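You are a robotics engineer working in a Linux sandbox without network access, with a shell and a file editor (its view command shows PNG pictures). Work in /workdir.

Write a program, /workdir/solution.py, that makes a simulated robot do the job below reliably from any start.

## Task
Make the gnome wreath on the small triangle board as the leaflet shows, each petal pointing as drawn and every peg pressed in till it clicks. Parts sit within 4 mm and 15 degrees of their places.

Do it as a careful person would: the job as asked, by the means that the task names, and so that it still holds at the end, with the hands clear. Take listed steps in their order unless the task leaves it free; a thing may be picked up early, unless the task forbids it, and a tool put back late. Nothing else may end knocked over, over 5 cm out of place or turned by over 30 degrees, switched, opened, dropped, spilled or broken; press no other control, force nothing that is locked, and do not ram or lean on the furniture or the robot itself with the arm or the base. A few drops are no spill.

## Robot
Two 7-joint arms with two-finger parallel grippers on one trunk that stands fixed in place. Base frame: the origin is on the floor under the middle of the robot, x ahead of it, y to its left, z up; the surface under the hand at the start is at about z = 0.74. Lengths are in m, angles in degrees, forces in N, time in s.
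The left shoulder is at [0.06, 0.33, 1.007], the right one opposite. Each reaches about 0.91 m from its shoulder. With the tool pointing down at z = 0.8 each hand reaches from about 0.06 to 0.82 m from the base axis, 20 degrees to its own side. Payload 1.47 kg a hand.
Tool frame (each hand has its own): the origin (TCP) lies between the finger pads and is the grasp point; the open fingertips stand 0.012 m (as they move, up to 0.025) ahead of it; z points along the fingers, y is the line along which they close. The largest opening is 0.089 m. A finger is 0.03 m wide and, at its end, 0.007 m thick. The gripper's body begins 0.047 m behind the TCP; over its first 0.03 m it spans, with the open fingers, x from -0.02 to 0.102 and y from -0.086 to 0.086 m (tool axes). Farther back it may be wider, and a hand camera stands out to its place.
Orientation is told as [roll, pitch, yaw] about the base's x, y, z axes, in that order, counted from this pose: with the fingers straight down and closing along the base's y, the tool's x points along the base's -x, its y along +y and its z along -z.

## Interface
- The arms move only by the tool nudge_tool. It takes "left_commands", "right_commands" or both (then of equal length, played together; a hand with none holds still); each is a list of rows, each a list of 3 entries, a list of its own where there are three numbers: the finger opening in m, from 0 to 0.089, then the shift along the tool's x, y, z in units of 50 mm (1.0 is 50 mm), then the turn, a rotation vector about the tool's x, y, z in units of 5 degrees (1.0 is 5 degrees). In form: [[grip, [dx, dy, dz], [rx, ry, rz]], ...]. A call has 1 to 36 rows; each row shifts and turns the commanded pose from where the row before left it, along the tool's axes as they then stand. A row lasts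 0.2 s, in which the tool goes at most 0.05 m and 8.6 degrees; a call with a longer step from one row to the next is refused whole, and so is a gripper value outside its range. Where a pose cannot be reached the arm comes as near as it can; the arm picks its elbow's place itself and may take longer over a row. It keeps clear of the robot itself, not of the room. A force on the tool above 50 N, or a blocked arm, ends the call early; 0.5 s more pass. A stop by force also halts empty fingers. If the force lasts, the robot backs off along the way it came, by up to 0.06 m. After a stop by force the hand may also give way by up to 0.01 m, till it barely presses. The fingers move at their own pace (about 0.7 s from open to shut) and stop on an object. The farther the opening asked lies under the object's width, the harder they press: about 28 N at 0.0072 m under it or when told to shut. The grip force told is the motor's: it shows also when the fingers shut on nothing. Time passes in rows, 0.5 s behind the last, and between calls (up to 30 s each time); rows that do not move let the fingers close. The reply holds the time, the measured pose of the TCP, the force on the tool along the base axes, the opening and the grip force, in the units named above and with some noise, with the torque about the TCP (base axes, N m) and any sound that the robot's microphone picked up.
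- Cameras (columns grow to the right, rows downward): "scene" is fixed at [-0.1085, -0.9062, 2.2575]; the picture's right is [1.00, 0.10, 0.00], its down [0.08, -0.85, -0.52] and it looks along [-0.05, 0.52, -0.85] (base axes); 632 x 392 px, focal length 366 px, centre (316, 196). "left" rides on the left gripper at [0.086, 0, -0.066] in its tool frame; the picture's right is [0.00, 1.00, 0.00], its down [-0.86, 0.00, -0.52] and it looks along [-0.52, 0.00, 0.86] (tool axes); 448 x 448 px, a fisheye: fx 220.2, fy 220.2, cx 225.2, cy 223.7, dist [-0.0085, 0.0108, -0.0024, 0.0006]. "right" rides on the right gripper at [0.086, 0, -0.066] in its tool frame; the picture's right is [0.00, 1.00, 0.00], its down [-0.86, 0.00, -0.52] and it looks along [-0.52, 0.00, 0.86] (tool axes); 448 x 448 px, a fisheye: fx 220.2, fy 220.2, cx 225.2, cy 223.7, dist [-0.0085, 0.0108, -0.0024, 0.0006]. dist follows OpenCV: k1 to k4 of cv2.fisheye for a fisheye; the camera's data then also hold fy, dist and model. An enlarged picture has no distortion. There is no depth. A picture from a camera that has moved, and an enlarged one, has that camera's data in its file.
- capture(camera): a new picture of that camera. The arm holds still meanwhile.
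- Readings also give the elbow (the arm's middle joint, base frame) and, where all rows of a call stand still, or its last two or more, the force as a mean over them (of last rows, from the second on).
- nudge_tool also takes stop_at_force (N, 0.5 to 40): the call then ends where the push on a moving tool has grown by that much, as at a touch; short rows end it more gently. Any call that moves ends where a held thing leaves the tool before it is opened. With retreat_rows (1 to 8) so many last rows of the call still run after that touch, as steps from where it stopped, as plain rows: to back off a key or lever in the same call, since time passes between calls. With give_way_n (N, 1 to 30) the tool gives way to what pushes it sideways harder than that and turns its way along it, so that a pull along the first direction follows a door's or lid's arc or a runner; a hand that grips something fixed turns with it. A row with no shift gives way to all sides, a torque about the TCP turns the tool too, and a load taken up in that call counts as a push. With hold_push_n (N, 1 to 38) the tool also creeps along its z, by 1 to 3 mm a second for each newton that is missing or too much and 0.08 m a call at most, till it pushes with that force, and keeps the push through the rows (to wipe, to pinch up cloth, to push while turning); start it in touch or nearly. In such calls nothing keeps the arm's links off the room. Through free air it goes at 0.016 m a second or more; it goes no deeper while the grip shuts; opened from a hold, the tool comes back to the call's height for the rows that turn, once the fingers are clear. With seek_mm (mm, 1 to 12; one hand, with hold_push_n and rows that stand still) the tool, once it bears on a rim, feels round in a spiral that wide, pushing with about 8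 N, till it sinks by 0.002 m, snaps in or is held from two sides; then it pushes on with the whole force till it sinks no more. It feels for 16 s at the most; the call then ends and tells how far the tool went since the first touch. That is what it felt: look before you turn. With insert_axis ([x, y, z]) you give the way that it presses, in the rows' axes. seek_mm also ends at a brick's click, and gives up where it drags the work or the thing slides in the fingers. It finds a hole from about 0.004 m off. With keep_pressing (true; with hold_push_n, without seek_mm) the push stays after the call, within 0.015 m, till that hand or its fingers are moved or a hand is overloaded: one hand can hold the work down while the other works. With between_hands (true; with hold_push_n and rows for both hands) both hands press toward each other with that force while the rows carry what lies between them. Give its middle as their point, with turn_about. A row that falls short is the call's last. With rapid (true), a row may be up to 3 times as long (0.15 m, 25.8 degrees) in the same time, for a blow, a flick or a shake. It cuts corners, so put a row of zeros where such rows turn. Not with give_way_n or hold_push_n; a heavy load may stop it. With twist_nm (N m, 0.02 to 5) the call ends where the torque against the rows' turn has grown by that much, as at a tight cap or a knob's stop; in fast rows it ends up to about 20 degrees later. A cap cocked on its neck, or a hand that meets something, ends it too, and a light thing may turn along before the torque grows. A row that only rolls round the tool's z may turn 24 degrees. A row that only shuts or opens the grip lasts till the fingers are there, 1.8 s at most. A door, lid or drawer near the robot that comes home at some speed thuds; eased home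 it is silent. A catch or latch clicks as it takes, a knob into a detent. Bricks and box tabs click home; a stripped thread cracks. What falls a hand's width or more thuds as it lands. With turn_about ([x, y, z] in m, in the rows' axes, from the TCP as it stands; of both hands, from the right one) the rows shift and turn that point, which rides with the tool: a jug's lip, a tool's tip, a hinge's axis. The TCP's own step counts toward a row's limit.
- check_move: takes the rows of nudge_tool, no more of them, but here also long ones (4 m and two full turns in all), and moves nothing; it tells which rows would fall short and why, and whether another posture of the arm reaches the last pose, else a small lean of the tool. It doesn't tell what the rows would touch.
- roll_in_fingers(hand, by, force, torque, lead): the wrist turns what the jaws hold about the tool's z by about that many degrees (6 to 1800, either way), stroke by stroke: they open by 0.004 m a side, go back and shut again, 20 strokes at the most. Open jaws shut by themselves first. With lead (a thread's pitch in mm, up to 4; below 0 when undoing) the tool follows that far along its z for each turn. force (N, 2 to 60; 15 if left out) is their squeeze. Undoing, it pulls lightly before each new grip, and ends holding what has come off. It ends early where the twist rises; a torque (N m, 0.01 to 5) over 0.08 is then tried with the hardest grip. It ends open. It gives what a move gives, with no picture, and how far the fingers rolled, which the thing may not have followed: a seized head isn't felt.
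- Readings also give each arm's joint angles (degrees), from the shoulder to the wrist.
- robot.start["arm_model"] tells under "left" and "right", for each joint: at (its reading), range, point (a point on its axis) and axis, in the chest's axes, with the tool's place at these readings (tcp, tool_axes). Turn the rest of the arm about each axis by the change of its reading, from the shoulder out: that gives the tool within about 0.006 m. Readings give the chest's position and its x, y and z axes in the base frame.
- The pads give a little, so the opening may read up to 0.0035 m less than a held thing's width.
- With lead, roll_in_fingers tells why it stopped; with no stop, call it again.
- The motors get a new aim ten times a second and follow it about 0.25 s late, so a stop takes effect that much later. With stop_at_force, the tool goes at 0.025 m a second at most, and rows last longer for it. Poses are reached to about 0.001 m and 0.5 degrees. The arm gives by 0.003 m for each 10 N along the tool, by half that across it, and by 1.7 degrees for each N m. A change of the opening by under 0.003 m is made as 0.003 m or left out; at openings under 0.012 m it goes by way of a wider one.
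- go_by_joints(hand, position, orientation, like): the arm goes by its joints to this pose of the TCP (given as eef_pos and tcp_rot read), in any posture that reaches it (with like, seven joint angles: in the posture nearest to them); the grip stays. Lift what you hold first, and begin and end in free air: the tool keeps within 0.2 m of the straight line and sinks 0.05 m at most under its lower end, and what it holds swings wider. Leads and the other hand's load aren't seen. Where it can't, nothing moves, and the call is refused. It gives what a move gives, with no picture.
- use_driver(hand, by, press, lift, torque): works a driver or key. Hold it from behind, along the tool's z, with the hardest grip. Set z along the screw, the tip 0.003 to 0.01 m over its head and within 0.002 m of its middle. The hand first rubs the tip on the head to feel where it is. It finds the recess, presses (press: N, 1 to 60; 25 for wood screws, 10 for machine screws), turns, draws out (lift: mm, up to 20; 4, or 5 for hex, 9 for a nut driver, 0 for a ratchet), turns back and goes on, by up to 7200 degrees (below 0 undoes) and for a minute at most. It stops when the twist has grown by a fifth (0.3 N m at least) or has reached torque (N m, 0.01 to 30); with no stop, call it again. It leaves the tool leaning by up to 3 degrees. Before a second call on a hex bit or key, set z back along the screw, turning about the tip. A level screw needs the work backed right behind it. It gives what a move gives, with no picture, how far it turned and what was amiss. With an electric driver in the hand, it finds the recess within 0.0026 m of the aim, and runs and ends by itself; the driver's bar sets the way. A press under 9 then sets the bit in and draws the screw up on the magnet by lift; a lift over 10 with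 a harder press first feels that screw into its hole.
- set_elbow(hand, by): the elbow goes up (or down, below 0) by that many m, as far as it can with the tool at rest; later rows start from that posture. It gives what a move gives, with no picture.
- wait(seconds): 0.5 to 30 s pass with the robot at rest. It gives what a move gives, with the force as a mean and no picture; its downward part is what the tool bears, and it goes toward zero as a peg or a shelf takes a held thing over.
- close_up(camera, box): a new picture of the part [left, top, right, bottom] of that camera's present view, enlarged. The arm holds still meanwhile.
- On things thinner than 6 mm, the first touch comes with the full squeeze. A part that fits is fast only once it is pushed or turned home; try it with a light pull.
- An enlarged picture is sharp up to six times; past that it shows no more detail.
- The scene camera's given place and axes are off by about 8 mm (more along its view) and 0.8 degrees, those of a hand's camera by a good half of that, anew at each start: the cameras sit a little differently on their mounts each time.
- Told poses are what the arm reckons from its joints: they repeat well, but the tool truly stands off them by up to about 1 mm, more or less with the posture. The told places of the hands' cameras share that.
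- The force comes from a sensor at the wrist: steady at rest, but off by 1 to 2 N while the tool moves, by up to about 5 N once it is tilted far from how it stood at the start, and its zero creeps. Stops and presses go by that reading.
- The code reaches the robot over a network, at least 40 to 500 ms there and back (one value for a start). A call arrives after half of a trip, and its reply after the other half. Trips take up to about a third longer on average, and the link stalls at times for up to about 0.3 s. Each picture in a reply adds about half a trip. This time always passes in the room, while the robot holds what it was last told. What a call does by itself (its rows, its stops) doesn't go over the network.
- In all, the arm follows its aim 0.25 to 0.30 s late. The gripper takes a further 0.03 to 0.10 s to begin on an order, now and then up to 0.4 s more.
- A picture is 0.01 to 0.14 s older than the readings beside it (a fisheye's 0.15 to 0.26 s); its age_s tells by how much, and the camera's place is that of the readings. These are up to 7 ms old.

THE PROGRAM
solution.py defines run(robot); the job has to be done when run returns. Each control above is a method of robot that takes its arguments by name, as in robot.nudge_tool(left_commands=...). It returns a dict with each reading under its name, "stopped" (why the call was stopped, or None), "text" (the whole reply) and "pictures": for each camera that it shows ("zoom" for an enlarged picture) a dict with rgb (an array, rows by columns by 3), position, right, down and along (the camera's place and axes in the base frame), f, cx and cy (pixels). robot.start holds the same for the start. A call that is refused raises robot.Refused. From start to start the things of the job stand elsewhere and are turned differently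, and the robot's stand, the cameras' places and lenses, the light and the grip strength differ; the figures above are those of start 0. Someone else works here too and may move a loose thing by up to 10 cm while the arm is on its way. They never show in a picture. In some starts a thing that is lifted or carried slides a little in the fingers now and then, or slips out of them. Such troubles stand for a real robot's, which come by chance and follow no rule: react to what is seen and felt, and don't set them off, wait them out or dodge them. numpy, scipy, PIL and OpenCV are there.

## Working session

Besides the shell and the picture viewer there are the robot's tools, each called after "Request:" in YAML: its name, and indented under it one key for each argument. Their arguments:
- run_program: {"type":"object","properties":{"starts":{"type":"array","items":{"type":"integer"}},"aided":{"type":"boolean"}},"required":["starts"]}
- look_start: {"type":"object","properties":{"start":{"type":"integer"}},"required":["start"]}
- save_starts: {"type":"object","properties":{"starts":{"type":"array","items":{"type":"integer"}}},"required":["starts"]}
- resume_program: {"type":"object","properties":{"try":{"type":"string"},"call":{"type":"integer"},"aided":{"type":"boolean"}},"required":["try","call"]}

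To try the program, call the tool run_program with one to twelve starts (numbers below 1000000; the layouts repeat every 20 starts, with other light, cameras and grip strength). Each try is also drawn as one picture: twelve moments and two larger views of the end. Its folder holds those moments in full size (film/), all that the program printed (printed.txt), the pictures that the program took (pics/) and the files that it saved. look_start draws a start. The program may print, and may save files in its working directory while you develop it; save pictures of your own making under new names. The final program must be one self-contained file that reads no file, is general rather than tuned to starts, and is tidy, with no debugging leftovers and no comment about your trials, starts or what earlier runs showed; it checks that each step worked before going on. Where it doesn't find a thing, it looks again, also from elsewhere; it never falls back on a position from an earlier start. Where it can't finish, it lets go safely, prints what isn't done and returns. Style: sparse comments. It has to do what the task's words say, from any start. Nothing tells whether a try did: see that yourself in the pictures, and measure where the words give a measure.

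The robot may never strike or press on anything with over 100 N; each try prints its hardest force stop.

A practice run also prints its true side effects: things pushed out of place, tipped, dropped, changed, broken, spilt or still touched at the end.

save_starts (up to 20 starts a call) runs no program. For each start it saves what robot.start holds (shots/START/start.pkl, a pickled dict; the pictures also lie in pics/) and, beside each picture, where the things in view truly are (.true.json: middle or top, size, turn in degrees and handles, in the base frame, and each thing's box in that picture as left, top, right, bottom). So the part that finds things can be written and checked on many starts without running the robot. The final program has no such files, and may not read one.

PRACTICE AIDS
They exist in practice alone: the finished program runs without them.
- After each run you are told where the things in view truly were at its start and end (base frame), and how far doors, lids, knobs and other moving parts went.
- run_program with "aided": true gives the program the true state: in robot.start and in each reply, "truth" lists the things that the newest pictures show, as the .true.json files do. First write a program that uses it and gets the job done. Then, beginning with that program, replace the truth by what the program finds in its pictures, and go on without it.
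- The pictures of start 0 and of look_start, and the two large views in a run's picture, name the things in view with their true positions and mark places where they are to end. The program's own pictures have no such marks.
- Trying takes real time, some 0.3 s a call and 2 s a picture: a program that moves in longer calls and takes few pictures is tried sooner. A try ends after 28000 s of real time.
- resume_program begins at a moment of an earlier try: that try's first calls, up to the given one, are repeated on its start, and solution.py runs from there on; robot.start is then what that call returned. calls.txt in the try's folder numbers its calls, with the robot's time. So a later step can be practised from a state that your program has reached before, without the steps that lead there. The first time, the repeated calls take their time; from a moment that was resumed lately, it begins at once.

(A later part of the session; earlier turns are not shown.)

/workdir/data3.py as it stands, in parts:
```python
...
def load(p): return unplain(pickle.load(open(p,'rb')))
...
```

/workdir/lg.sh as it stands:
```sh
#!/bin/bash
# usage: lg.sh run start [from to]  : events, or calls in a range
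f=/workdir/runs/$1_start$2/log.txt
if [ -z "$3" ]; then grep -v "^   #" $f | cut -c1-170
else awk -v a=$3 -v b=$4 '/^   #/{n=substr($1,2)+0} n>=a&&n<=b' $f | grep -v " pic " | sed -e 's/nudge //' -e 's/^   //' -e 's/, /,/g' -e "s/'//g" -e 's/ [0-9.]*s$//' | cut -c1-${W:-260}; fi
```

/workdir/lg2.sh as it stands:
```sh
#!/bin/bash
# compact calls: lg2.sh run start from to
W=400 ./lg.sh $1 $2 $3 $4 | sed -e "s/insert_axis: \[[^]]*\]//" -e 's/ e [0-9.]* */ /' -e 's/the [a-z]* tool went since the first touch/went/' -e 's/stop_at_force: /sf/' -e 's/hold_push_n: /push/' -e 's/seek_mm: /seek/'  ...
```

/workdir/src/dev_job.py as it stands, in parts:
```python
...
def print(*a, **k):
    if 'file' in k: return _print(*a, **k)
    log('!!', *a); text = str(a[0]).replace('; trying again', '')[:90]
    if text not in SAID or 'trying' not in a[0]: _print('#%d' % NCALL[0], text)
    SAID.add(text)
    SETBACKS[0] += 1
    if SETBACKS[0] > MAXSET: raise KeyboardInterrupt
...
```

```bash
cd /workdir; cat src/c_arm.py src/k_plan.py
```

```text
# ---------------------------------------------------------------- arms

FULL_OPEN = 0.089
GIVE_PER_NEWTON = np.array([0.3, 0.3, 0.5]) * MM
REST_JOINTS = [-35, -22, 0, 124, 0, 78, -125]


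def roll_between(start, goal):
    return wrap(yaw_and_lean(goal)[0] - yaw_and_lean(start)[0])


def straight_way(start, goal, roll, count):
    (yaw, lean), last_lean = yaw_and_lean(start), yaw_and_lean(goal)[1]
    return [pose(tool_rotation(yaw + s * roll, lean + s * (last_lean - lean)), (1 - s) * start[:3, 3] + s * goal[:3, 3])
            for s in np.arange(1, count + 1) / count]


class Setback(Exception):
    """A step that didn't work as meant."""


class Kinematics:
    def __init__(self, model, chest):
        self.zero = np.radians(model['at'])
        self.limits = np.radians(model['range'])
        self.points = apply(chest, model['point'])
        self.axes = unit(np.array(model['axis']) @ chest[:3, :3].T)
        self.tool = chest @ pose(rot(rotvec(np.array(model['tool_axes']).T)), model['tcp'])
        self.shoulder = self.points[0]

    def forward(self, q):
        R, t = np.eye(3), np.zeros(3)
        points, axes = np.empty((7, 3)), np.empty((7, 3))
        for k in range(7):
            points[k], axes[k] = R @ self.points[k] + t, R @ self.axes[k]
            R = R @ rot(self.axes[k] * (q[k] - self.zero[k]))
            t = points[k] - R @ self.points[k]
        return pose(R, t) @ self.tool, points, axes

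    def solve(self, goal, q):
        """Joint angles near q that reach the goal, or None. The wrist's roll is left unlimited."""
        low, high = np.r_[self.limits[:6, 0] + 0.06, -np.inf], np.r_[self.limits[:6, 1] - 0.06, np.inf]
        for _ in range(25):
            T, points, axes = self.forward(q)
            error = np.r_[goal[:3, 3] - T[:3, 3], 0.3 * rotvec(goal[:3, :3] @ T[:3, :3].T)]
            if np.linalg.norm(error) < MM:
                return q
            J = np.r_[np.cross(axes, T[:3, 3] - points).T, 0.3 * axes.T]
            for _ in range(2):
                step = J.T @ np.linalg.solve(J @ J.T + 2e-4 * np.eye(6), error)
                J = J * ~((q <= low) & (step < 0) | (q >= high) & (step > 0))
            q = np.clip(q + step * min(1.0, 0.5 / np.abs(step).max()), low, high)
        return None


class Arm:
    def __init__(self, hands, side):
        self.hands, self.side = hands, side
        self.sign = 1 if side == 'left' else -1
        start = hands.robot.start
        chest = pose(np.array(start['chest axes']).T, start['chest position'])
        self.kin = Kinematics(start['arm_model'][side], chest)
        self.mount, self.cast = CAMERA_MOUNT, np.zeros(3)
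        self.opening = FULL_OPEN
        self.read(start)
        self.aim, self.idle_force = self.T, self.force
        self.part = self.grasp = None
        self.rest = pose(tool_rotation(self.sign * 90 * DEG), [0.36, self.sign * 0.54, 1.05])

    @property
    def other(self):
        return self.hands.left if self.side == 'right' else self.hands.right

    @property
    def bulk(self):
        """The corners of the hand and of its load, in the tool's frame."""
        load = [apply(inv(self.grasp.G), self.part.solid.corners)] if self.part else []
        return np.vstack([gripper(max(self.width, self.opening)).corners] + load)

    def read(self, reply):
        self.T = pose(from_rpy(reply[self.side + '_tcp_rot']), reply[self.side + '_eef_pos'])
        self.q = np.radians(reply[self.side + '_joint angles'])
        self.width = reply[self.side + '_grip_width']
        self.force = np.array(reply[self.side + '_force'])

    def joints_at(self, goal, start, q):
        """The joint angles after the straight way from start to goal, with no limit to the wrist's roll."""
        for T in straight_way(start, goal, 0, 3):
            q = self.kin.solve(T, q)
            if q is None:
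                return None
        return q + np.eye(7)[6] * self.sign * roll_between(start, goal)

    def strain(self, T):
        """How awkward the pose is for this arm; infinite out of reach."""
        q = self.joints_at(T, self.rest, np.radians(REST_JOINTS))
        if q is None:
            return np.inf
        elbow, wrist, roll = np.degrees([q[3], q[5], abs(wrap(q[6]))])
        return (max(roll - 125, 0) / 30) ** 2 + (max(50 - elbow, elbow - 155, 0) / 15) ** 2 + (max(15 - wrist, wrist - 140, 0) / 25) ** 2

    def over(self, T, level):
        """The pose raised to this level, and drawn in as far as the arm needs."""
        raised, inward = shift(Z * max(level - T[2, 3], 0)) @ T, -heading(self.bearing(T[:3, 3]))
        for pull in (0, 0.03, 0.06, 0.1, 0.15) if level > T[2, 3] else ():
            q = self.joints_at(shift(pull * inward) @ raised, self.rest, np.radians(REST_JOINTS))
            if q is not None and q[3] > 35 * DEG:
                return shift(pull * inward) @ raised
        return raised

    def path(self, start, goal, step=0.04):
        """Poses on the straight way to the goal, rolling the way that the wrist allows."""
        roll, length = roll_between(start, goal), np.linalg.norm(goal[:3, 3] - start[:3, 3])
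        lean = np.linalg.norm(yaw_and_lean(goal)[1] - yaw_and_lean(start)[1])
        if np.hypot(roll, lean) > 10 * DEG or length > 0.15:
            q = self.joints_at(goal, self.aim, self.q)
            wrist = self.q[6] + self.sign * roll if q is None else q[6]
            if abs(wrist) > 185 * DEG:
                roll -= 2 * np.pi * np.sign(wrist) * self.sign
        return straight_way(start, goal, roll, int(np.ceil(max(length / step, (abs(roll) + lean) / (8.3 * DEG), 1))))

    def rows(self, poses):
        rows, last = [], self.aim
        for T in poses:
            step = inv(last) @ T
            rows.append([self.opening, (step[:3, 3] / 0.05).tolist(), (rotvec(step) / (5 * DEG)).tolist()])
            last = T
        return rows

    def play(self, poses, **options):
        """Sends the poses as rows; tells whether they all ran without a stop."""
        for batch in (poses[k:k + 36] for k in range(0, len(poses), 36)):
            reply = self.hands.call('nudge_tool', **{self.side + '_commands': self.rows(batch)}, **options)
            # The rows are steps from the robot's own aim, which can only be guessed from the readings.
            upset = reply['stopped'] or 'out of reach' in reply['text'] or 'hold_push_n' in options
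            self.aim = self.T if upset else blend(batch[-1], self.T, 0.4)
            if self.part and self.width < 0.5 * MM:
                raise Setback(f'the {self.part.kind} slipped out')
            if reply['stopped']:
                return False
        return True

    def is_at(self, T, distance=3 * MM, turn=2 * DEG):
        error = inv(self.T) @ T
        return np.linalg.norm(error[:3, 3]) < distance and np.linalg.norm(rotvec(error)) < turn

    def move(self, goal, step=0.04, rest=0, **options):
        return self.play(self.path(self.aim, goal, step) + [goal] * rest, **options)

    def back_off(self, distance):
        return self.move(self.aim @ shift(-distance * Z), step=0.025)

    def touch_down(self, goal):
        self.idle_force = self.force
        self.move(goal, step=2.5 * MM, stop_at_force=6)

    def bear_down(self, newtons):
        """Lets the arm's own give bring the force to so much, straight down."""
        goal = shift((self.force - self.idle_force - newtons * Z) * GIVE_PER_NEWTON) @ self.aim
        if self.move(goal, rest=1):
            self.aim = goal

    def push_home(self, goal, most=38):
        """Pushes down ever harder till it clicks, but only gently while well above the goal."""
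        clicks = self.hands.clicks
        self.touch_down(goal)
        for _ in range(12):
            push, height = (self.force - self.idle_force)[2], (self.T - goal)[2, 3] / MM
            limit = min(most, np.interp(height, (5, 7, 16, 20), (most, 7, 7, -5)))
            if self.hands.clicks > clicks or height < -6 or push > limit:
                break
            self.bear_down(min(push + 9, limit + 5))
        if push > 3:
            self.move(self.T, rest=1)
        self.aim = self.T

    def set_opening(self, opening):
        self.opening = float(np.clip(opening, 0, FULL_OPEN))
        return self.play([self.aim] * 3)

    def look(self, target, radius):
        """An enlarged picture of what lies within radius of the target."""
        q = apply(inv(self.T @ self.mount), target)
        lens = self.hands.robot.start['pictures'][self.side]
        centre = np.array([lens['cx'], lens['cy']])
        half = np.clip(lens['f'] * np.arctan(radius / np.linalg.norm(q)), 38, 135)
        offset = unit(q[:2]) * min(lens['f'] * angle(q, Z), 180)
        while np.hypot(*(np.abs(offset) + half)) > 243 or np.abs(offset).max() + half > 218:
            offset, half = 0.99 * offset, max(0.97 * half, 38)
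        box = [int(v) for v in np.r_[centre + offset - half, centre + offset + half]]
        reply = self.hands.call('close_up', camera=self.side, box=box)
        hands = [(arm.T, arm.width) for arm in (self, self.other)]
        return View(reply['pictures']['zoom'], self.side, self.T, self.mount, hands, self.cast)

    def facing(self, target, yaw, distance, slant, lean=(0, 0, 0)):
        """The tool pose that puts the target this far from the camera, slant off the tool's axis."""
        R = tool_rotation(yaw, lean)
        seen = CAMERA_MOUNT[:3, 3] + distance * np.array([-np.sin(slant), 0, np.cos(slant)])
        return pose(R, target - R @ seen)

    def bearing(self, point):
        d = point - self.kin.shoulder
        return np.arctan2(d[1], d[0])

    def upright(self, point, yaw):
        """The upright tool pose nearest to the point within easy reach."""
        out = (point - self.kin.shoulder) * [1, 1, 0]
        return pose(tool_rotation(yaw), point - out + unit(out) * np.clip(np.linalg.norm(out), 0.24, 0.665))

    def fly_over(self, eyes):
        """Pictures straight down from these places, at the yaw that reaches them best."""
        def poses(yaw):
            return [eye - tool_rotation(yaw) @ CAMERA_MOUNT[:3, 3] for eye in eyes]

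        def strain(yaw):
            out = np.linalg.norm((poses(yaw) - self.kin.shoulder)[:, :2], axis=1)
            return max(0, out.max() - 0.62) + max(0, 0.28 - out.min()) + 0.01 * abs(wrap(yaw - yaw_and_lean(self.aim)[0]))

        yaw = min(self.sign * np.arange(0, 271, 30) * DEG, key=strain)
        views = []
        for point in poses(yaw):
            self.move(self.upright(point, yaw), rest=2)
            views.append(self.look((self.T @ self.mount)[:3, 3] - 0.3 * Z, 0.16))
        return views

    def ring(self, point):
        """Upright poses that take the camera round the point, in the order that suits the wrist."""
        poses = [self.upright(point, self.sign * yaw * DEG) for yaw in range(10, 291, 70)]
        return poses[::-1] if self.q[6] > 0 else poses

    @property
    def is_twisted(self):
        return abs(self.q[2]) > 55 * DEG or self.q[1] < -50 * DEG

    def repose(self, control, **arguments):
        """Asks for a change of posture, which the job can do without."""
        with suppress(Setback):
            self.hands.call(control, hand=self.side, **arguments)
            self.aim = self.T

    def raise_elbow(self):
        """The elbow drifts sideways from move to move, till the shoulder would turn over."""
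        if abs(self.kin.forward(self.q)[2][3] @ Z) > 0.35:
            self.repose('set_elbow', by=0.3)

    def park(self):
        """Goes out of the way and back to its usual posture."""
        if not self.is_at(self.rest, 0.02):
            self.move(self.rest)
        if np.abs(self.q - np.radians(REST_JOINTS)).max() > 30 * DEG:
            self.repose('go_by_joints', position=self.rest[:3, 3].tolist(), orientation=to_rpy(self.rest), like=REST_JOINTS)


class Hands:
    def __init__(self, robot):
        self.robot = robot
        self.calls = self.clicks = self.caught = 0
        self.last_pop = np.zeros(3)
        self.left, self.right = Arm(self, 'left'), Arm(self, 'right')

    def __iter__(self):
        return iter((self.left, self.right))

    def call(self, control, **arguments):
        self.calls += 1
        try:
            reply = getattr(self.robot, control)(**arguments)
        except self.robot.Refused as refusal:
            raise Setback(f'{control} was refused ({refusal})') from refusal
        if 'left_eef_pos' in reply:
            for arm in self:
                arm.read(reply)
        heard = str(reply.get('heard'))
        clicks = heard.count('snap') + heard.count('click')
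        self.clicks += clicks
        self.caught += clicks - heard.count('pop')
        if 'pop' in heard:
            self.last_pop = min((arm.T[:3, 3] for arm in self), key=lambda point: point[2])
        return reply


# ---------------------------------------------------------------- planning
# A cost of one is a small drawback; an infinite cost rules a choice out.

PASS_COST = 4.0
HOVER = shift(0.08 * Z)
PUSH = 0.04


def cheapest(options, rate, limit=np.inf):
    """The best of some (least cost, option) pairs under the limit, given a slow rating of what else each costs."""
    best = limit, None
    for least, option in sorted(options, key=lambda pair: pair[0]):
        if least >= best[0]:
            break
        extra, choice = rate(option, best[0] - least)
        if least + extra < best[0] - 1e-6:
            best = least + extra, choice
    return best


def sparse(points, middle):
    """All the points close to the middle, and ever fewer farther out."""
    chance = np.random.default_rng(0).random(len(points))
    return points[chance * ((points - middle) ** 2).sum(1) ** 1.5 < 0.055 ** 3]


def crowding(tool, widths, points, least):
    """The cost of how close the hand comes to the points."""
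    gap = min(gripper(width).distance(apply(inv(tool), points)).min() for width in widths) / MM
    return np.inf if gap < least else 0.6 * max(4 - gap, 0) + 2 * max(0.5 - gap, 0)


def tilt(tool):
    return angle(tool[:3, 2], -Z)


def clash(kind, given, width, taken):
    """The cost of how close two hands on one part come. Balls are too small for two."""
    if kind in BALLS or angle(given.G[:3, 2], taken.G[:3, 2]) < 65 * DEG:
        return np.inf
    holding, opened = (sparse(apply(given.G, gripper(w).skin), SOLIDS[kind].middle) for w in (width, given.width + 10 * MM))
    shut = 0.6 * taken.width
    return max(crowding(taken.G, [taken.opening, shut], holding, least=0.5), crowding(taken.G, [shut], opened, least=0))


@lru_cache(maxsize=None)
def usual_clash(kind, first, second):
    given, taken = GRASPS[kind][first], GRASPS[kind][second]
    return min(clash(kind, given, 0.7 * given.width, taken._replace(G=spin @ taken.G)) for spin in spins(kind))


def starting_anew(grasp):
    """The cost of setting the part down and picking it up again."""
    return 13 + tilt(grasp.G) / (45 * DEG)


class Planner:
    """Plans for a part of this kind that is to fill the place, or with no place only to be moved."""

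    def __init__(self, hands, scene, kind, place=None, failures=()):
        self.hands, self.scene, self.kind, self.failures = hands, scene, kind, failures
        self.seat = None if place is None else scene.board @ place
        self.onward = lru_cache(maxsize=None)(self.cost_onward)

    @cached_property
    def around_seat(self):
        return self.surroundings(self.seat[:3, 3])

    def surroundings(self, middle, without=None):
        table = np.mgrid[-0.25:0.25:0.004, -0.25:0.25:0.004, 0:1].reshape(3, -1).T + [*middle[:2], self.scene.table]
        skins = [apply(T, solid.skin) for solid, T in self.scene.things(middle, 0.2, without)]
        return sparse(np.vstack([table] + skins), middle)

    def seating(self, arm, grasp):
        """The cost of pressing the part in from this grasp, and the tool's pose for it."""
        if grasp.passes or tilt(self.seat @ grasp.G) > 62 * DEG:
            return np.inf, None

        def rate(tool, limit):
            sunk = shift(-4 * MM * Z) @ tool if self.kind in BALLS else tool
            cost = crowding(sunk, (grasp.width, grasp.width + 9 * MM), self.around_seat, least=-1)
            if cost < limit:
                cost += max(arm.strain(tool), arm.strain(HOVER @ tool))
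            return cost + self.failures.count(arm) ** 2, tool

        return cheapest([((tilt(self.seat @ grasp.G) / (30 * DEG)) ** 2 + 0.5 * (k > 0), self.seat @ spin @ grasp.G)
                         for k, spin in enumerate(spins(self.kind))], rate)

    def cost_onward(self, arm, index, passes=2):
        """What follows once the arm has this grasp costs so much more than its least count of hand-overs."""
        if self.seat is None:
            return 0
        grasps = GRASPS[self.kind]

        def rate(taken, limit):
            cost = self.onward(arm.other, taken, passes - 1)
            return cost + (usual_clash(self.kind, index, taken) if cost < limit else 0), None

        options = [(PASS_COST * (1 + taken.passes) + taken.cost, k) for k, taken in enumerate(grasps) if taken.passes < passes]
        limit = min(self.seating(arm, grasps[index])[0], starting_anew(grasps[index]))
        return cheapest([] if self.kind in BALLS else options, rate, limit)[0] - PASS_COST * grasps[index].passes

    def seat_is_free(self):
        return any(self.onward(arm, k, 0) < 10 for k, grasp in enumerate(GRASPS[self.kind]) if not grasp.passes for arm in self.hands)

    def rank(self, part, parts):
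        """Loose parts go first, above all from the wreath's room, unless racked ones hem them in."""
        if part.state == 'racked':
            return 0
        racked = [(other.kind, other.T) for other in parts if other.state == 'racked']
        if self.scene.gap_to(part, self.scene.wreath()) < 0.02:
            return -20 - 2 * part.examined
        return (6 if racked and self.scene.gap_to(part, racked) < 0.03 else -14) - 2 * part.examined

    def choices(self, part):
        """All grasps of the part with their least costs; those that failed before cost more."""
        for index, grasp in enumerate(GRASPS[self.kind]):
            for spin in spins(self.kind):
                G = spin @ grasp.G
                doubt = sum(2.5 * np.exp(-np.abs(G - miss).sum()) + 0.5 * (G[:3, 2] @ miss[:3, 2] > 0.9) for miss in part.misses)
                yield grasp.cost + doubt + PASS_COST * grasp.passes, index, grasp._replace(G=G)

    def pick(self, parts):
        """The best part to take, with the arm, the grasp and the tool's pose."""
        options, around = [], {}
        for part in parts:
            rank = self.rank(part, parts)
            for cost, index, grasp in self.choices(part):
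                options += [(rank + cost + extra + (tilt(tool) / (35 * DEG)) ** 2, (part, index, grasp, tool))
                            for tool, extra in variants(part, grasp) if tilt(tool) < 62 * DEG
                            and apply(tool, gripper(grasp.opening).corners)[:, 2].min() > self.scene.table - 2 * MM]

        def rate(option, limit):
            part, index, grasp, tool = option
            if part not in around:
                way, catches = self.scene.way_out(part)
                around[part] = self.surroundings(part.middle, part), 5.0 * catches + 2 * (way[2] < 1)
            points, cost = around[part]
            cost += crowding(tool, (grasp.opening, 0.7 * grasp.width), points, least=-1.5)
            if cost >= limit:
                return cost, None
            hand = gripper(grasp.opening)
            cost += 0.6 * min(hand.distance(apply(inv(tool) @ part.T, part.solid.skin)).min() / MM, 0) ** 2
            cost += min(0.02 * (hand.distance(apply(inv(tool), self.scene.clutter)) < 0).sum(), 3)
            extra, arm = self.best_arm(part, index, tool, limit - cost)
            return cost + extra, (part, arm, grasp, tool)

        return cheapest(options, rate)

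    def best_arm(self, part, index, tool, limit):
        def across_body(arm):
            far = max(-arm.sign * part.middle[1], -arm.sign * (tool[1, 3] - 0.2 * tool[1, 2]), 0)
            return far * (5 + 30 * far)

        def rate(arm, limit):
            cost = max(arm.strain(tool), arm.strain(tool @ shift(-0.07 * Z)))
            return cost + (self.onward(arm, index) if cost < limit else 0), arm

        return cheapest([(across_body(arm), arm) for arm in self.hands], rate, limit)

    def pushing(self, part):
        """Where to lower the shut fingertips beside the part, and the heading in which to push it to more room."""
        scene, chance = self.scene, np.random.default_rng(self.hands.calls)
        things, around = scene.things(part.middle, 0.12, part), self.surroundings(part.middle, part)
        skin = apply(part.T, part.solid.skin)

        def rate(option, limit):
            spot, yaw = option
            tool, way = pose(tool_rotation(yaw), spot + (fingertip(0) - 5 * MM) * Z), PUSH * heading(yaw)
            while gripper(0).distance(apply(inv(tool), skin)).min() < 3 * MM:
                tool = shift(-way / 10) @ tool
            cost = max(crowding(shift(share * way) @ tool, [0], around, least=-np.inf) for share in (0, 0.5, 1))
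            cost += max(scene.overlap(part.solid, shift(share * way) @ part.T, things) for share in (0.3, 0.6, 0.9)) / MM
            room = min(solid.distance(apply(inv(T), skin + way)).min() for solid, T in things if solid is not TRAY)
            return cost + 200 * max(0.025 - room, 0), (apply(tool, fingertip(0) * Z), yaw)

        options = zip(chance.choice(skin, 200), chance.uniform(-np.pi, np.pi, 200))
        return cheapest([(150 * abs(np.cross(heading(yaw), spot - part.middle)[2]) + 80 * spot[2], (spot, yaw))
                         for spot, yaw in options], rate)[1]

    def free_spot(self, arm):
        """A tool pose at the table's height, clear of all things and of the places to be filled."""
        scene = self.scene
        things = [(BOARD, scene.board)] + scene.leaflet + [(part.solid, part.T) for part in scene.parts if part is not arm.part]
        things += [(SOLIDS[kind], T) for kind, T in scene.wreath()]
        taken = cKDTree(np.vstack([scene.clutter] + [apply(T, solid.skin) for solid, T in things])[:, :2])
        spots = [(0.23, y) for y in np.arange(-0.45, 0.46, 0.03)] + [(x, y) for x in (-0.115, 0.115) for y in (0.07, 0.1, 0.13)]
        R = tool_rotation(arm.sign * 90 * DEG)
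        if self.kind in BALLS:
            lowering = between(-R @ arm.grasp.G[2, :3], -Z)
            R = rot(unit(lowering) * np.clip(np.linalg.norm(lowering) - 55 * DEG, 0, 35 * DEG)) @ R
        tools = [pose(R, apply(scene.kit, [x, y, TABLE]) + 0.025 * Z) for x, y in spots]
        return cheapest([(100 * max(0.1 - taken.query(tool[:2, 3])[0], 0), tool) for tool in tools],
                        lambda tool, limit: (arm.strain(HOVER @ tool), tool))[1]

    def meeting(self, giver, given, taken):
        """The cost and the part's pose at which both arms hold it with ease."""
        solid, apart = SOLIDS[self.kind], unit(given.G[:3, 2] - taken.G[:3, 2]) * giver.sign
        along = unit(np.cross(apart, np.cross(given.G[:3, 2] + taken.G[:3, 2] + 1e-3 * given.G[:3, 0], apart)))
        level = np.array([np.cross(apart, along), -apart, -along])

        hands = np.vstack([apply(grasp.G @ shift(-back * Z), gripper(grasp.opening).corners)
                           for grasp in (given, taken) for back in (0, 0.17)] + [solid.corners])

        def rate(T, limit):
            rise = self.scene.rise_over(apply(T, hands))
            T = shift(rise * Z) @ T
            cost = 10 * (rise - self.scene.table - 0.14) + giver.strain(T @ given.G)
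            for back in (0, 0.15):
                cost += giver.other.strain(T @ taken.G @ shift(-back * Z)) / 2 if cost < limit else 0
            return cost, T

        poses = [pose(rot(Z * yaw * DEG) @ rot(Y * pitch * DEG) @ level, self.scene.meeting_point) @ shift(-solid.middle)
                 for pitch in range(0, 360, 30) for yaw in (0, -25, 25)]
        return cheapest([(sum((tilt(T @ grasp.G) / (90 * DEG)) ** 4 / 2 for grasp in (given, taken)) + 0.3 * (k % 3 > 0), T)
                         for k, T in enumerate(poses)], rate)

    def hand_over(self, giver, limit):
        """The other arm's best grasp of the part that the giver holds, and the part's pose for it."""
        def rate(option, limit):
            index, grasp = option
            cost = clash(self.kind, giver.grasp, giver.width, grasp)
            if cost < limit:
                cost += self.onward(giver.other, index)
            if cost >= limit:
                return np.inf, None
            strain, T = self.meeting(giver, giver.grasp, grasp)
            return cost + strain, (grasp, T)

        return cheapest([(PASS_COST + cost, (index, grasp)) for cost, index, grasp in self.choices(giver.part)], rate, limit)[1]
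```

```bash
cd /workdir; python3 - <<'E'
import cv2,numpy as np
ims=[cv2.imread('runs/031_start68/film/%s.png'%n) for n in ('07_1336s','08_1828s','09_2285s','11_3250s')]
print([i.shape for i in ims])
cv2.imwrite('tmp/a.png',np.vstack([np.hstack(ims[:2]),np.hstack(ims[2:])]))
E
./lg2.sh 031 68 812 1000 | awk '{print}' | cut -c1-110 | grep -E '^#' | awk 'NR%3==0' | head -50
```

```text
[(400, 640, 3), (400, 640, 3), (400, 640, 3), (400, 640, 3)]
#817 1624.0 l 6  [.3915,.322,.9863] [.0,.2,120.0] F [.7,-1.0,1.1] w.0888  
#823 1631.5 l 13  [.389,.4696,.9867] [.0,.3,30.1] F [.6,-1.0,1.1] w.0888  
#829 1637.5 l 6  [.3401,.11,.9859] [.0,.1,30.1] F [.7,-.9,1.2] w.0888  
#834 1647.4 r 14  [.6011,-.1557,.9849] [-.2,.0,-150.1] F [.0,-.5,1.1] w.0888  
#840 1654.2 r 6  [.551,-.516,.9865] [.1,-.1,-150.0] F [.4,-.8,.8] w.0888  
#846 1660.3 r 6  [.4307,-.4564,.9866] [-.1,.3,-150.1] F [.3,-.7,.8] w.0888  
#852 1666.4 r 6  [.4803,-.095,.9866] [-.1,.0,-150.0] F [.2,-.8,.9] w.0888  
#858 1672.5 r 6  [.3927,-.4275,.9862] [.2,.0,-120.1] F [.2,-.6,.9] w.0888  
#864 1684.3 r 35  [.3898,-.5754,.9868] [-.3,.0,-29.7] F [.1,-.7,.7] w.0888  
#870 1690.4 r 6  [.34,-.2154,.9867] [.0,.2,-30.2] F [.1,-.6,.7] w.0888  
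#875 1726.9 r 11  [.3598,-.5386,1.0501] [-.2,.1,-89.9] F [.0,-.8,.5] w.0888  
#878 1738.3 r 3  [.7025,-.5001,.9101] [.2,.2,-10.0] F [.2,-.7,.6] w.0888  
#884 1747.4 r 11  [.7026,-.5005,.9105] [-.1,.0,140.0] F [.3,-.5,.9] w.0888  
#889 1758.0 r 3  [.7105,-.3221,1.0129] [.3,.0,70.1] F [.2,-.8,.7] w.0888  
#895 1767.0 r 11  [.7105,-.3226,1.0131] [.2,-.1,-80.0] F [.0,-.5,.8] w.0888  
#900 1778.4 r 3  [.6987,-.1454,1.0029] [.0,.1,-10.0] F [.3,-.7,1.1] w.0888  
#906 1787.4 r 11  [.6986,-.1449,1.0033] [-.1,.0,139.9] F [.0,-.8,.8] w.0888  
#911 1800.6 go_by r 0  [.3603,-.5399,1.0503] [-.1,-.2,-90.1] F [-.1,-.6,1.1] w.0888  
#915 1809.2 l 11  [.6661,.0575,.9825] [.0,-.1,79.8] F [.7,-1.0,.9] w.0888  
#921 1818.3 l 11  [.666,.0577,.9832] [.1,.0,-70.0] F [.6,-1.2,.8] w.0888  
#926 1827.6 l 11  [.7097,.2174,.9107] [.1,.2,-139.9] F [.7,-1.5,.8] w.0888  
#932 1836.7 l 11  [.7099,.2178,.9102] [.0,-.1,10.0] F [.7,-1.1,1.0] w.0888  
#937 1848.7 l 11  [.7095,.398,.9102] [.0,.1,79.9] F [.6,-1.5,1.0] w.0888  
#943 1857.9 l 11  [.7093,.3977,.9101] [.0,-.1,-70.0] F [.6,-1.6,1.0] w.0888  
#947 1875.8 r 34  [.3399,-.5022,.911] [.3,.0,-9.9] F [.1,-.5,1.0] w.0888  
#951 1886.5 r 36  [.341,-.5031,.9099] [.1,.0,-79.8] F [-.1,-.5,.9] w.0888  
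#956 1893.4 r 11  [.3413,-.5028,.9103] [.0,.1,139.9] F [.0,-.5,.9] w.0888  
#961 1905.7 r 3  [.3401,-.3229,.91] [-.1,.1,69.8] F [.2,-.8,1.2] w.0888  
#967 1914.8 r 11  [.3406,-.3232,.9099] [.1,.1,-79.8] F [.3,-.7,.8] w.0888  
#972 1922.2 r 5  [.3412,-.1439,.9099] [.1,.1,-10.0] F [.3,-.8,1.1] w.0888  
#977 1930.2 r 11  [.3401,-.1422,.9102] [.0,-.1,-150.0] F [.2,-.6,1.0] w.0888  
#983 1946.5 r 25  [.3599,-.5401,1.0506] [.0,.1,-89.9] F [.4,-.7,1.2] w.0888  
#986 1953.1 l 3  [.3389,.0378,.9095] [.0,-.2,9.9] F [.5,-1.6,.8] w.0888  
#992 1962.2 l 11  [.3398,.0373,.9094] [.1,.0,-140.0] F [.6,-1.8,.5] w.0888  
#997 1974.0 l 6  [.3392,.2178,.9101] [.0,-.2,-70.1] F [.6,-1.6,.7] w.0888  
```

View /workdir/tmp/a.png

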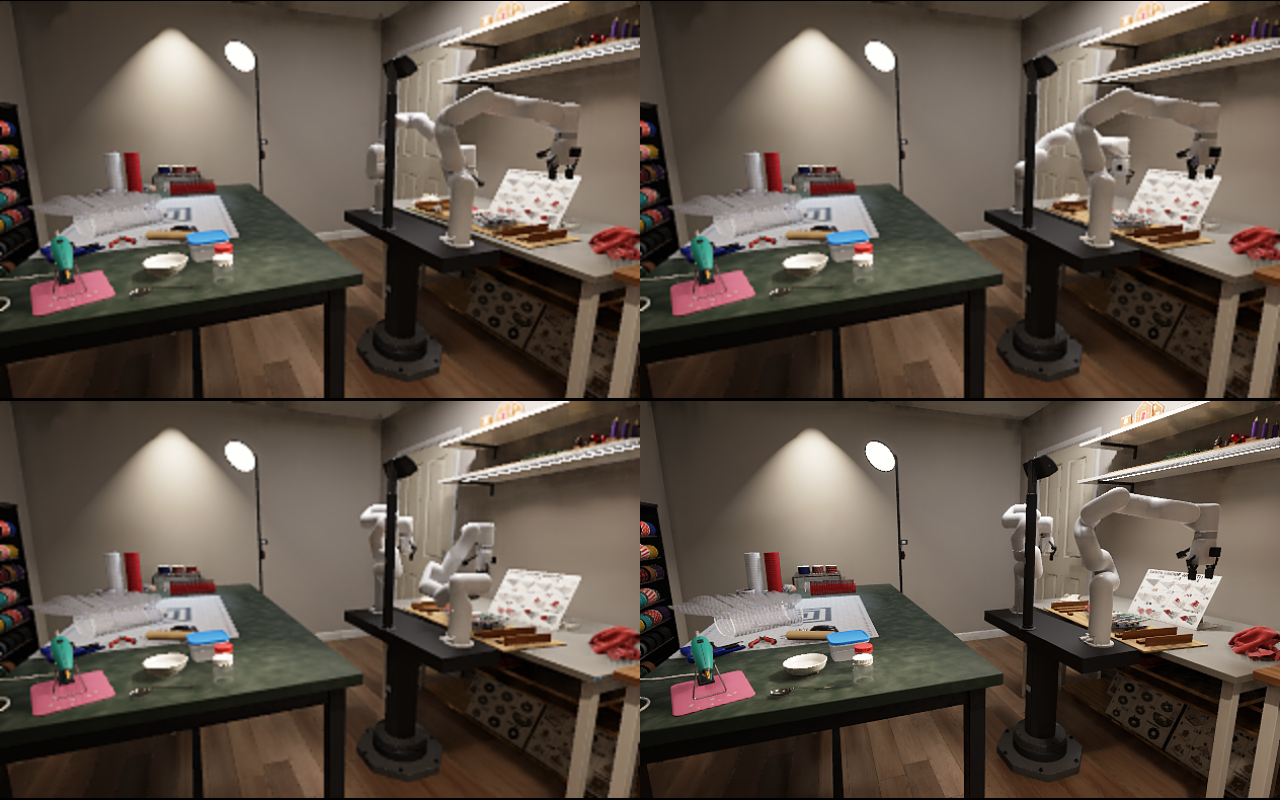

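```bash
cd /workdir; cat lg.sh; cat src/dev_log.py; W=400 ./lg.sh 031 68 944 986 | grep '^ *#' | cut -c1-170
```

```text
#!/bin/bash
# usage: lg.sh run start [from to]  : events, or calls in a range
f=/workdir/runs/$1_start$2/log.txt
if [ -z "$3" ]; then grep -v "^   #" $f | cut -c1-170
else awk -v a=$3 -v b=$4 '/^   #/{n=substr($1,2)+0} n>=a&&n<=b' $f | grep -v " pic " | sed -e 's/nudge //' -e 's/^   //' -e 's/, /,/g' -e "s/'//g" -e 's/ [0-9.]*s$//' | cut -c1-${W:-260}; fi


import pickle, time
LOG = open('log.txt', 'w')
def log(*a):
    print(*a, file=LOG, flush=True)
_call = Hands.call
NCALL = [0]
def _logged(self, control, **k):
    t0 = time.time()
    try:
        r = _call(self, control, **k)
    except Setback as e:
        log('REFUSED', control, str(e)[:200]); raise
    NCALL[0] += 1
    side = k.get('hand') or k.get('camera') or ('left' if 'left_commands' in k else 'right')
    extra = {a: v for a, v in r.items() if not any(a.endswith(e) for e in ('_eef_pos', '_tcp_rot', '_force', '_torque', '_grip_width', '_joint angles', '_elbow', 'mean force')) and a not in ('text', 't', 'pictures', 'truth', 'chest position', 'chest axes', 'stopped') and 'allow' not in a}
    opts = {a: v for a, v in k.items() if not a.endswith('commands') and a not in ('hand', 'camera', 'position', 'orientation', 'like')}
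    if control == 'check_move':
        log('   #%d check' % NCALL[0], side[0], r['text'][:300].replace('\n', ' | '))
    elif control == 'close_up':
        log('   #%d pic' % NCALL[0], side[0], '%.1fs' % (time.time() - t0))
    else:
        log('   #%d' % NCALL[0], r.get('t'), control[:5], side[0], len(k.get(side + '_commands', [])), opts or '', r.get(side + '_eef_pos'), r.get(side + '_tcp_rot'), 'F', r.get(side + '_force'), 'w', r.get(side + '_grip_width'),
            'q', [int(v) for v in r.get(side + '_joint angles', [])], 'e', r.get(side + '_elbow', [0] * 3)[2], extra or '', 'STOP ' + str(r['stopped']) if r.get('stopped') else '', 'SHORT' if 'out of reach' in r['text'] else '', '%.1fs' % (time.time() - t0))
    return r
Hands.call = _logged
def dump(name, obj):
    def plain(o):
        if isinstance(o, View):
            return dict(view=True, rgb=o.rgb, f=o.f, cx=o.centre[0] + .5, cy=o.centre[1] + .5, side=o.side, tool=o.tool, mount=inv(o.tool) @ o.T, hands=o.hands, cast=o.cast)
        if isinstance(o, dict): return {k: plain(v) for k, v in o.items()}
        if isinstance(o, (list, tuple)): return [plain(v) for v in o]
        return o
    pickle.dump(plain(obj), open(name + '.pkl', 'wb'))
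#945 1866.9 l 25  [0.3594,0.5403,1.0508] [-0.1,-0.1,90.1] F [0.7,-1.4,1.1] w 0.0888 q [0,-25,-27,124,-11,78,-113] e 1.291   
#946 1868.4 go_by l 0  [0.36,0.5404,1.0498] [-0.1,0.0,90.2] F [1.1,-1.3,0.9] w 0.0888 q [-32,-22,-2,125,0,76,-124] e 1.2981   
#947 1875.8 r 34  [0.3399,-0.5022,0.911] [0.3,0.0,-9.9] F [0.1,-0.5,1.0] w 0.0888 q [-81,-34,46,148,28,60,134] e 1.2691   
#948 1877.2 set_e r 0 {by: 0.3} [0.3398,-0.5024,0.9107] [0.3,0.0,-9.7] F [0.2,-0.7,1.0] w 0.0888 q [-50,-24,18,149,9,54,150] e 1.294 {right hand out of reach,approached a
#949 1878.5 r 3  [0.3409,-0.5027,0.9099] [-0.2,0.1,-10.2] F [-0.1,-0.4,1.0] w 0.0888 q [-50,-24,18,149,9,54,151] e 1.2941   
#951 1886.5 r 36  [0.341,-0.5031,0.9099] [0.1,0.0,-79.8] F [-0.1,-0.5,0.9] w 0.0888 q [1,-27,-31,149,-16,55,-118] e 1.2879   
#952 1887.4 r 1  [0.341,-0.5031,0.9107] [0.1,0.0,-79.9] F [-0.2,-0.6,0.8] w 0.0888 q [1,-27,-31,149,-16,55,-118] e 1.2879   
#954 1890.4 r 11  [0.3412,-0.5025,0.9104] [0.0,0.1,-150.0] F [0.1,-0.5,1.0] w 0.0888 q [-11,-24,-19,149,-9,54,-53] e 1.294   
#956 1893.4 r 11  [0.3413,-0.5028,0.9103] [0.0,0.1,139.9] F [0.0,-0.5,0.9] w 0.0888 q [-23,-23,-7,149,-3,53,11] e 1.2961   
#958 1896.5 r 11  [0.3414,-0.5029,0.9104] [-0.1,0.1,69.8] F [-0.1,-0.6,1.1] w 0.0888 q [-35,-23,3,149,1,53,77] e 1.297   
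#960 1904.5 r 5  [0.3399,-0.3225,0.9098] [-0.1,0.2,69.8] F [0.2,-0.7,1.1] w 0.0888 q [-20,-37,21,157,14,58,99] e 1.2693   
#961 1905.7 r 3  [0.3401,-0.3229,0.91] [-0.1,0.1,69.8] F [0.2,-0.8,1.2] w 0.0888 q [-20,-37,21,157,14,58,99] e 1.269   
#963 1908.8 r 11  [0.3408,-0.3229,0.9103] [0.0,0.0,140.5] F [0.1,-0.6,1.2] w 0.0888 q [-5,-35,6,157,4,57,37] e 1.276   
#965 1911.8 r 11  [0.3409,-0.3228,0.9103] [0.0,0.1,-149.9] F [0.3,-0.3,1.1] w 0.0888 q [8,-35,-7,157,-4,57,-24] e 1.2759   
#967 1914.8 r 11  [0.3406,-0.3232,0.9099] [0.1,0.1,-79.8] F [0.3,-0.7,0.8] w 0.0888 q [23,-37,-21,157,-14,58,-86] e 1.2691   
#969 1917.8 r 11  [0.3407,-0.3229,0.91] [0.1,0.1,-10.0] F [0.4,-0.8,0.9] w 0.0888 q [37,-42,-34,156,-25,62,-147] e 1.2538   
#971 1919.7 set_e r 0 {by: 0.3} [0.3407,-0.323,0.9102] [0.1,0.1,-10.0] F [0.4,-0.9,0.9] w 0.0888 q [22,-37,-20,157,-14,58,-156] e 1.2699 {right hand out of reach,approach
#972 1922.2 r 5  [0.3412,-0.1439,0.9099] [0.1,0.1,-10.0] F [0.3,-0.8,1.1] w 0.0888 q [37,-21,-4,148,-1,53,-135] e 1.2977   
#973 1924.2 r 3  [0.3402,-0.1422,0.91] [0.1,0.1,-10.0] F [0.3,-0.8,0.8] w 0.0888 q [38,-21,-4,148,-1,53,-134] e 1.2977   
#975 1927.2 r 11  [0.34,-0.1421,0.9098] [0.0,0.2,-80.1] F [0.2,-0.8,1.2] w 0.0888 q [26,-22,6,148,3,53,-68] e 1.298   
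#977 1930.2 r 11  [0.3401,-0.1422,0.9102] [0.0,-0.1,-150.0] F [0.2,-0.6,1.0] w 0.0888 q [15,-22,17,148,8,54,-3] e 1.2969   
#979 1933.2 r 11  [0.3399,-0.1419,0.9099] [0.1,0.4,140.1] F [0.2,-0.6,0.9] w 0.0888 q [2,-25,30,148,15,55,61] e 1.291   
#981 1936.2 r 11  [0.3401,-0.1423,0.9104] [-0.2,0.1,70.0] F [0.2,-0.6,0.7] w 0.0888 q [-11,-29,42,147,23,57,124] e 1.281   
#983 1946.5 r 25  [0.3599,-0.5401,1.0506] [0.0,0.1,-89.9] F [0.4,-0.7,1.2] w 0.0888 q [17,-31,-41,124,-20,81,-106] e 1.2779   
#984 1948.4 go_by r 0  [0.3602,-0.5397,1.0496] [0.0,0.1,-89.8] F [0.2,-0.7,1.3] w 0.0888 q [-32,-21,-2,125,0,77,-124] e 1.2981   
#985 1951.8 l 14  [0.3372,0.036,0.91] [0.3,0.3,9.8] F [0.1,-2.1,0.4] w 0.0888 q [5,-10,40,135,8,53,-130] e 1.3022   
#986 1953.1 l 3  [0.3389,0.0378,0.9095] [0.0,-0.2,9.9] F [0.5,-1.6,0.8] w 0.0888 q [5,-11,40,136,8,52,-130] e 1.302   
```

```bash
cd /workdir; ls shots/1008 shots/1008/pics | head -20; python3 - <<'E'
import json,glob
names={}
for f in glob.glob('shots/1008/pics/*.true.json')+glob.glob('shots/1008/*.true.json'):
    d=json.load(open(f))
    print(f,type(d), (list(d.keys()) if isinstance(d,dict) else len(d)))
    L=d['things'] if isinstance(d,dict) and 'things' in d else d
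    for t in (L if isinstance(L,list) else []):
        names[t.get('name')]=t
for k,v in names.items():
    if 'petal' not in str(k): print(k,str(v)[:300])
print([k for k in names])
E
grep -l "still touched" runs/*/printed.txt 2>/dev/null | head; tail -5 runs/031_start68/calls.txt
```

```text
shots/1008:
pics
start.pkl

shots/1008/pics:
000_left.json
000_left.png
000_left.true.json
000_right.json
000_right.png
000_right.true.json
000_scene.json
000_scene.png
000_scene.true.json
shots/1008/pics/000_scene.true.json <class 'dict'> ['time_s', 'things']
shots/1008/pics/000_right.true.json <class 'dict'> ['time_s', 'things']
shots/1008/pics/000_left.true.json <class 'dict'> ['time_s', 'things']
['white peg petal', 'red peg petal']
1666 3236.4 s nudge_tool
1667 3236.6 s close_up
1668 3239.5 s nudge_tool
1669 3239.6 s close_up
1670 3250.3 s nudge_tool
```

```bash
cd /workdir; cat data4.py data3.py | head -70; cat src/a_core.py | head -60; cat src/d_camera.py
```

```text
from data import *
import time
exec(open('/workdir/data3.py').read().replace("'i_scene',","'i_scene','j_grasps','k_plan',"))
class FakeRobot:
    def __init__(s,start): s.start=start
def hands(s): return Hands(FakeRobot(pickle.load(open('/workdir/shots/%d/start.pkl'%s,'rb'))))
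def gname(g): return 'p%d w%d/%d at%s z%s'%(g.passes,g.width*1000,g.opening*1000,np.round((g.G[:3,3]+g.G[:3,2]*fingertip(g.width))*1000).astype(int).tolist(),np.round(g.G[:3,2],1).tolist())
from data import *
import time
load_src('a_core','b_shapes','c_arm','d_camera','e_track','f_models','g_scan','h_setup','i_scene',g=globals())
S3=[1,2,4,9,10,13,15,18,19]
def V(d): return View(d,d['side'],d['tool'],d['mount'],d['hands'],d['cast'])
def unplain(o):
    if isinstance(o,dict): return V(o) if o.get('view') is True else {k:unplain(v) for k,v in o.items()}
    if isinstance(o,list): return [unplain(v) for v in o]
    return o
def load(p): return unplain(pickle.load(open(p,'rb')))
def d3(s): return load('/workdir/runs/015_start%d/data.pkl'%s)
def show(P,lo,hi,tab,cell=.001):
    n=np.ceil((hi-lo)/cell).astype(int)+2;im=np.zeros((n[1],n[0],3),np.uint8)
    col=cv2.applyColorMap(np.clip((P[:,2]-tab)/.085*235+20,0,255).astype(np.uint8)[None],cv2.COLORMAP_TURBO)[0,:,::-1]
    u=((P[:,:2]-lo)/cell+.5).astype(int)
    for a in(0,1):
        for b in(0,1): im[u[:,1]+a,u[:,0]+b]=col
    return im
def draw(v,items,k=2,crop=None,sp=1.5,screens=None):
    im=cv2.resize(np.clip(255*(v.rgb/255.)**0.8,0,255).astype(np.uint8),None,fx=k,fy=k,interpolation=cv2.INTER_CUBIC)
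    for it in items:
        solid,T=it[:2]
        p,n,_=solid.outline(apply(inv(T),v.eye),sp*MM);p=apply(T,p)
        if screens is not None: p=p[in_sight(v,p+n@T[:3,:3].T*MM,screens)]
        for u in np.clip((v.project(p)+.5)*k-.5,-1e4,1e4): cv2.circle(im,(int(u[0]*16),int(u[1]*16)),12,it[2] if len(it)>2 else (0,255,0),-1,cv2.LINE_AA,4)
    if crop:
        solid,T=items[0][:2];c=apply(T,solid.middle);u=v.project(c)*k;r=int(k*np.linalg.norm(v.project(c+crop*np.array(across(unit(c-v.eye))))-v.project(c),axis=1).mean())
        r=min(max(r,20),900);im=cv2.getRectSubPix(im,(2*r,2*r),(float(u[0]),float(u[1])))
    return im
def truth(s): return json.load(open(glob.glob('/workdir/shots/%d/pics/*scene*.true.json'%s)[0]))['things']
"""Builds the gnome wreath: finds the kit and its parts with the hand cameras, plans grasps and
hand-overs against a model of the table, and presses each peg in until it clicks."""
from collections import namedtuple
from contextlib import suppress
from functools import cached_property, lru_cache
from itertools import product

import cv2
import numpy as np
from scipy import ndimage
from scipy.optimize import least_squares
from scipy.sparse import coo_matrix
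from scipy.sparse.csgraph import connected_components
from scipy.spatial import ConvexHull, cKDTree
from scipy.spatial.transform import Rotation

MM = 0.001
DEG = np.pi / 180
X, Y, Z = np.eye(3)


# ---------------------------------------------------------------- geometry

def unit(v):
    return v / (np.linalg.norm(v, axis=-1, keepdims=True) + 1e-12)


def rot(v):
    return cv2.Rodrigues(np.asarray(v, float))[0]


def rotvec(R):
    return cv2.Rodrigues(np.ascontiguousarray(R[:3, :3]))[0].ravel()


def pose(R=None, p=(0, 0, 0)):
    T = np.eye(4)
    T[:3, 3] = p
    if R is not None:
        T[:3, :3] = R
    return T


def shift(p):
    return pose(None, p)


def twist(v):
    """Pose from a shift and a rotation vector."""
    return pose(rot(v[3:6]), v[:3])


def inv(T):
    return pose(T[:3, :3].T, -T[:3, :3].T @ T[:3, 3])


def apply(T, points):
    return np.asarray(points) @ T[:3, :3].T + T[:3, 3]




# ---------------------------------------------------------------- cameras

CAMERA_MOUNT = pose(np.array([Y, [-0.8557, 0, -0.5175], [-0.5175, 0, 0.8557]]).T, [0.086, 0, -0.066])

# From the logarithms of the colours to brightness, red over green and green over blue.
TONES = np.array([[0.2, 1, 0], [0.4, -1, 1], [0.4, 0, -1]], np.float32)


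class View:
    """An undistorted picture from a hand's camera, with both hands as they stood."""

    def __init__(self, picture, side, tool, mount, hands, cast=(0, 0, 0)):
        self.rgb = np.ascontiguousarray(picture['rgb'])
        self.f = picture['f']
        self.centre = np.array([picture['cx'], picture['cy']]) - 0.5
        self.side, self.tool, self.hands, self.cast = side, tool, hands, cast
        self.size = np.array(self.rgb.shape[1::-1])
        self.set_mount(mount)

    def set_mount(self, mount):
        self.T = self.tool @ mount
        self.eye = self.T[:3, 3]

    def relative_to(self, T):
        """Moves the view into this frame."""
        mount = inv(self.tool) @ self.T
        self.tool, self.hands = inv(T) @ self.tool, [(inv(T) @ tool, width) for tool, width in self.hands]
        self.set_mount(mount)
        return self

    def local(self, points):
        return (points - self.eye) @ self.T[:3, :3]

    def project(self, points):
        q = self.local(points)
        return self.f * q[..., :2] / np.maximum(q[..., 2:], 1e-3) + self.centre

    def rays(self, pixels):
        q = (np.asarray(pixels) - self.centre) / self.f
        return np.concatenate([q, np.ones_like(q[..., :1])], axis=-1) @ self.T[:3, :3].T

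    def on_level(self, pixels, z):
        d = self.rays(pixels)
        return self.eye + d * (z - self.eye[2]) / np.minimum(d[..., 2:], -1e-3)

    @property
    @lru_cache(maxsize=10)
    def light(self):
        return cv2.GaussianBlur(self.rgb.astype(np.float32), (0, 0), 0.8) + 8

    def tones(self, light):
        """Brightness and colour without the camera's tint. Overexposed white stays white."""
        gains = np.array([self.cast[1], 0, -self.cast[2]])
        return np.minimum(np.log(light) - gains, np.log(263) - gains.max()) @ TONES

    def sample(self, picture, points):
        pixels = self.project(points).astype(np.float32).reshape(len(points), -1, 2)
        values = cv2.remap(picture, pixels, None, cv2.INTER_LINEAR, borderMode=cv2.BORDER_REPLICATE)
        return values.reshape(points.shape[:-1] + picture.shape[2:])

    def tones_at(self, points):
        return self.tones(self.sample(self.light, points[None])[0])

    def holds(self, pixels, margin=0):
        return np.all((pixels >= margin) & (pixels <= self.size - 1 - margin), axis=-1)


def dark_dots(view, diameter):
    """Middles of the dark dots of about this many pixels across on a pale grey ground."""
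    smooth = cv2.GaussianBlur(view.rgb.astype(np.float32), (0, 0), 0.7)
    size = 2 * int(diameter * 1.1) + 3
    ground = cv2.morphologyEx(smooth, cv2.MORPH_CLOSE, cv2.getStructuringElement(cv2.MORPH_ELLIPSE, (size, size)))
    depth = 1 - smooth[..., 2] / (ground[..., 2] + 1)
    labels, _ = ndimage.label((depth > 0.3) & (ground[..., 2] > 0.45 * np.median(ground[..., 2])))
    dots = []
    for k, (rows, cols) in enumerate(ndimage.find_objects(labels)):
        blob = labels[rows, cols] == k + 1
        if not 0.12 * diameter ** 2 < blob.sum() < 2.5 * diameter ** 2 or blob.mean() < 0.5:
            continue
        top, left = max(rows.start - 2, 0), max(cols.start - 2, 0)
        weight = np.clip((depth[top:rows.stop + 2, left:cols.stop + 2] - 0.12) / 0.35, 0, 1)
        row, col = ndimage.center_of_mass(weight)
        dots.append((left + col, top + row))
    return np.array(dots).reshape(-1, 2)


def match_pattern(points, pattern, tolerance):
    """The level pose that lays the most pattern points on the points, and how many it lays."""
    found, model = points[:, 0] + 1j * points[:, 1], pattern[:, 0] + 1j * pattern[:, 1]
    i, j = np.triu_indices(len(found), 1)
    a, b = np.nonzero(np.abs(model[:, None] - model) > 0.07)
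    m, n = np.nonzero(np.abs(np.abs(found[i] - found[j])[:, None] - np.abs(model[a] - model[b])) < tolerance)
    if not len(m):
        return None, 0
    turn = np.exp(1j * np.angle((found[j] - found[i])[m] / (model[b] - model[a])[n]))
    origin = (found[i] + found[j])[m] / 2 - turn * (model[a] + model[b])[n] / 2
    laid = origin[:, None] + turn[:, None] * model
    miss = cKDTree(points[:, :2]).query(np.stack([laid.real, laid.imag], -1), distance_upper_bound=tolerance)[0]
    k = np.argmin(np.minimum(miss, tolerance).sum(1))
    T = pose(rot(Z * np.angle(turn[k])), [origin[k].real, origin[k].imag, points[0, 2]])
    return T, int((miss[k] < tolerance).sum())


def colour_cast(views, board):
    """The tint that a camera gives the grey board."""
    spots = apply(board, np.array([(x, y, 0) for x in range(-30, 31, 10) for y in range(-130, 60, 10)]) * MM)
    tones = [view.tones_at(spots)[view.holds(view.project(spots))] for view in views]
    return np.median(np.vstack(tones), axis=0) * [0, 1, 1]
```

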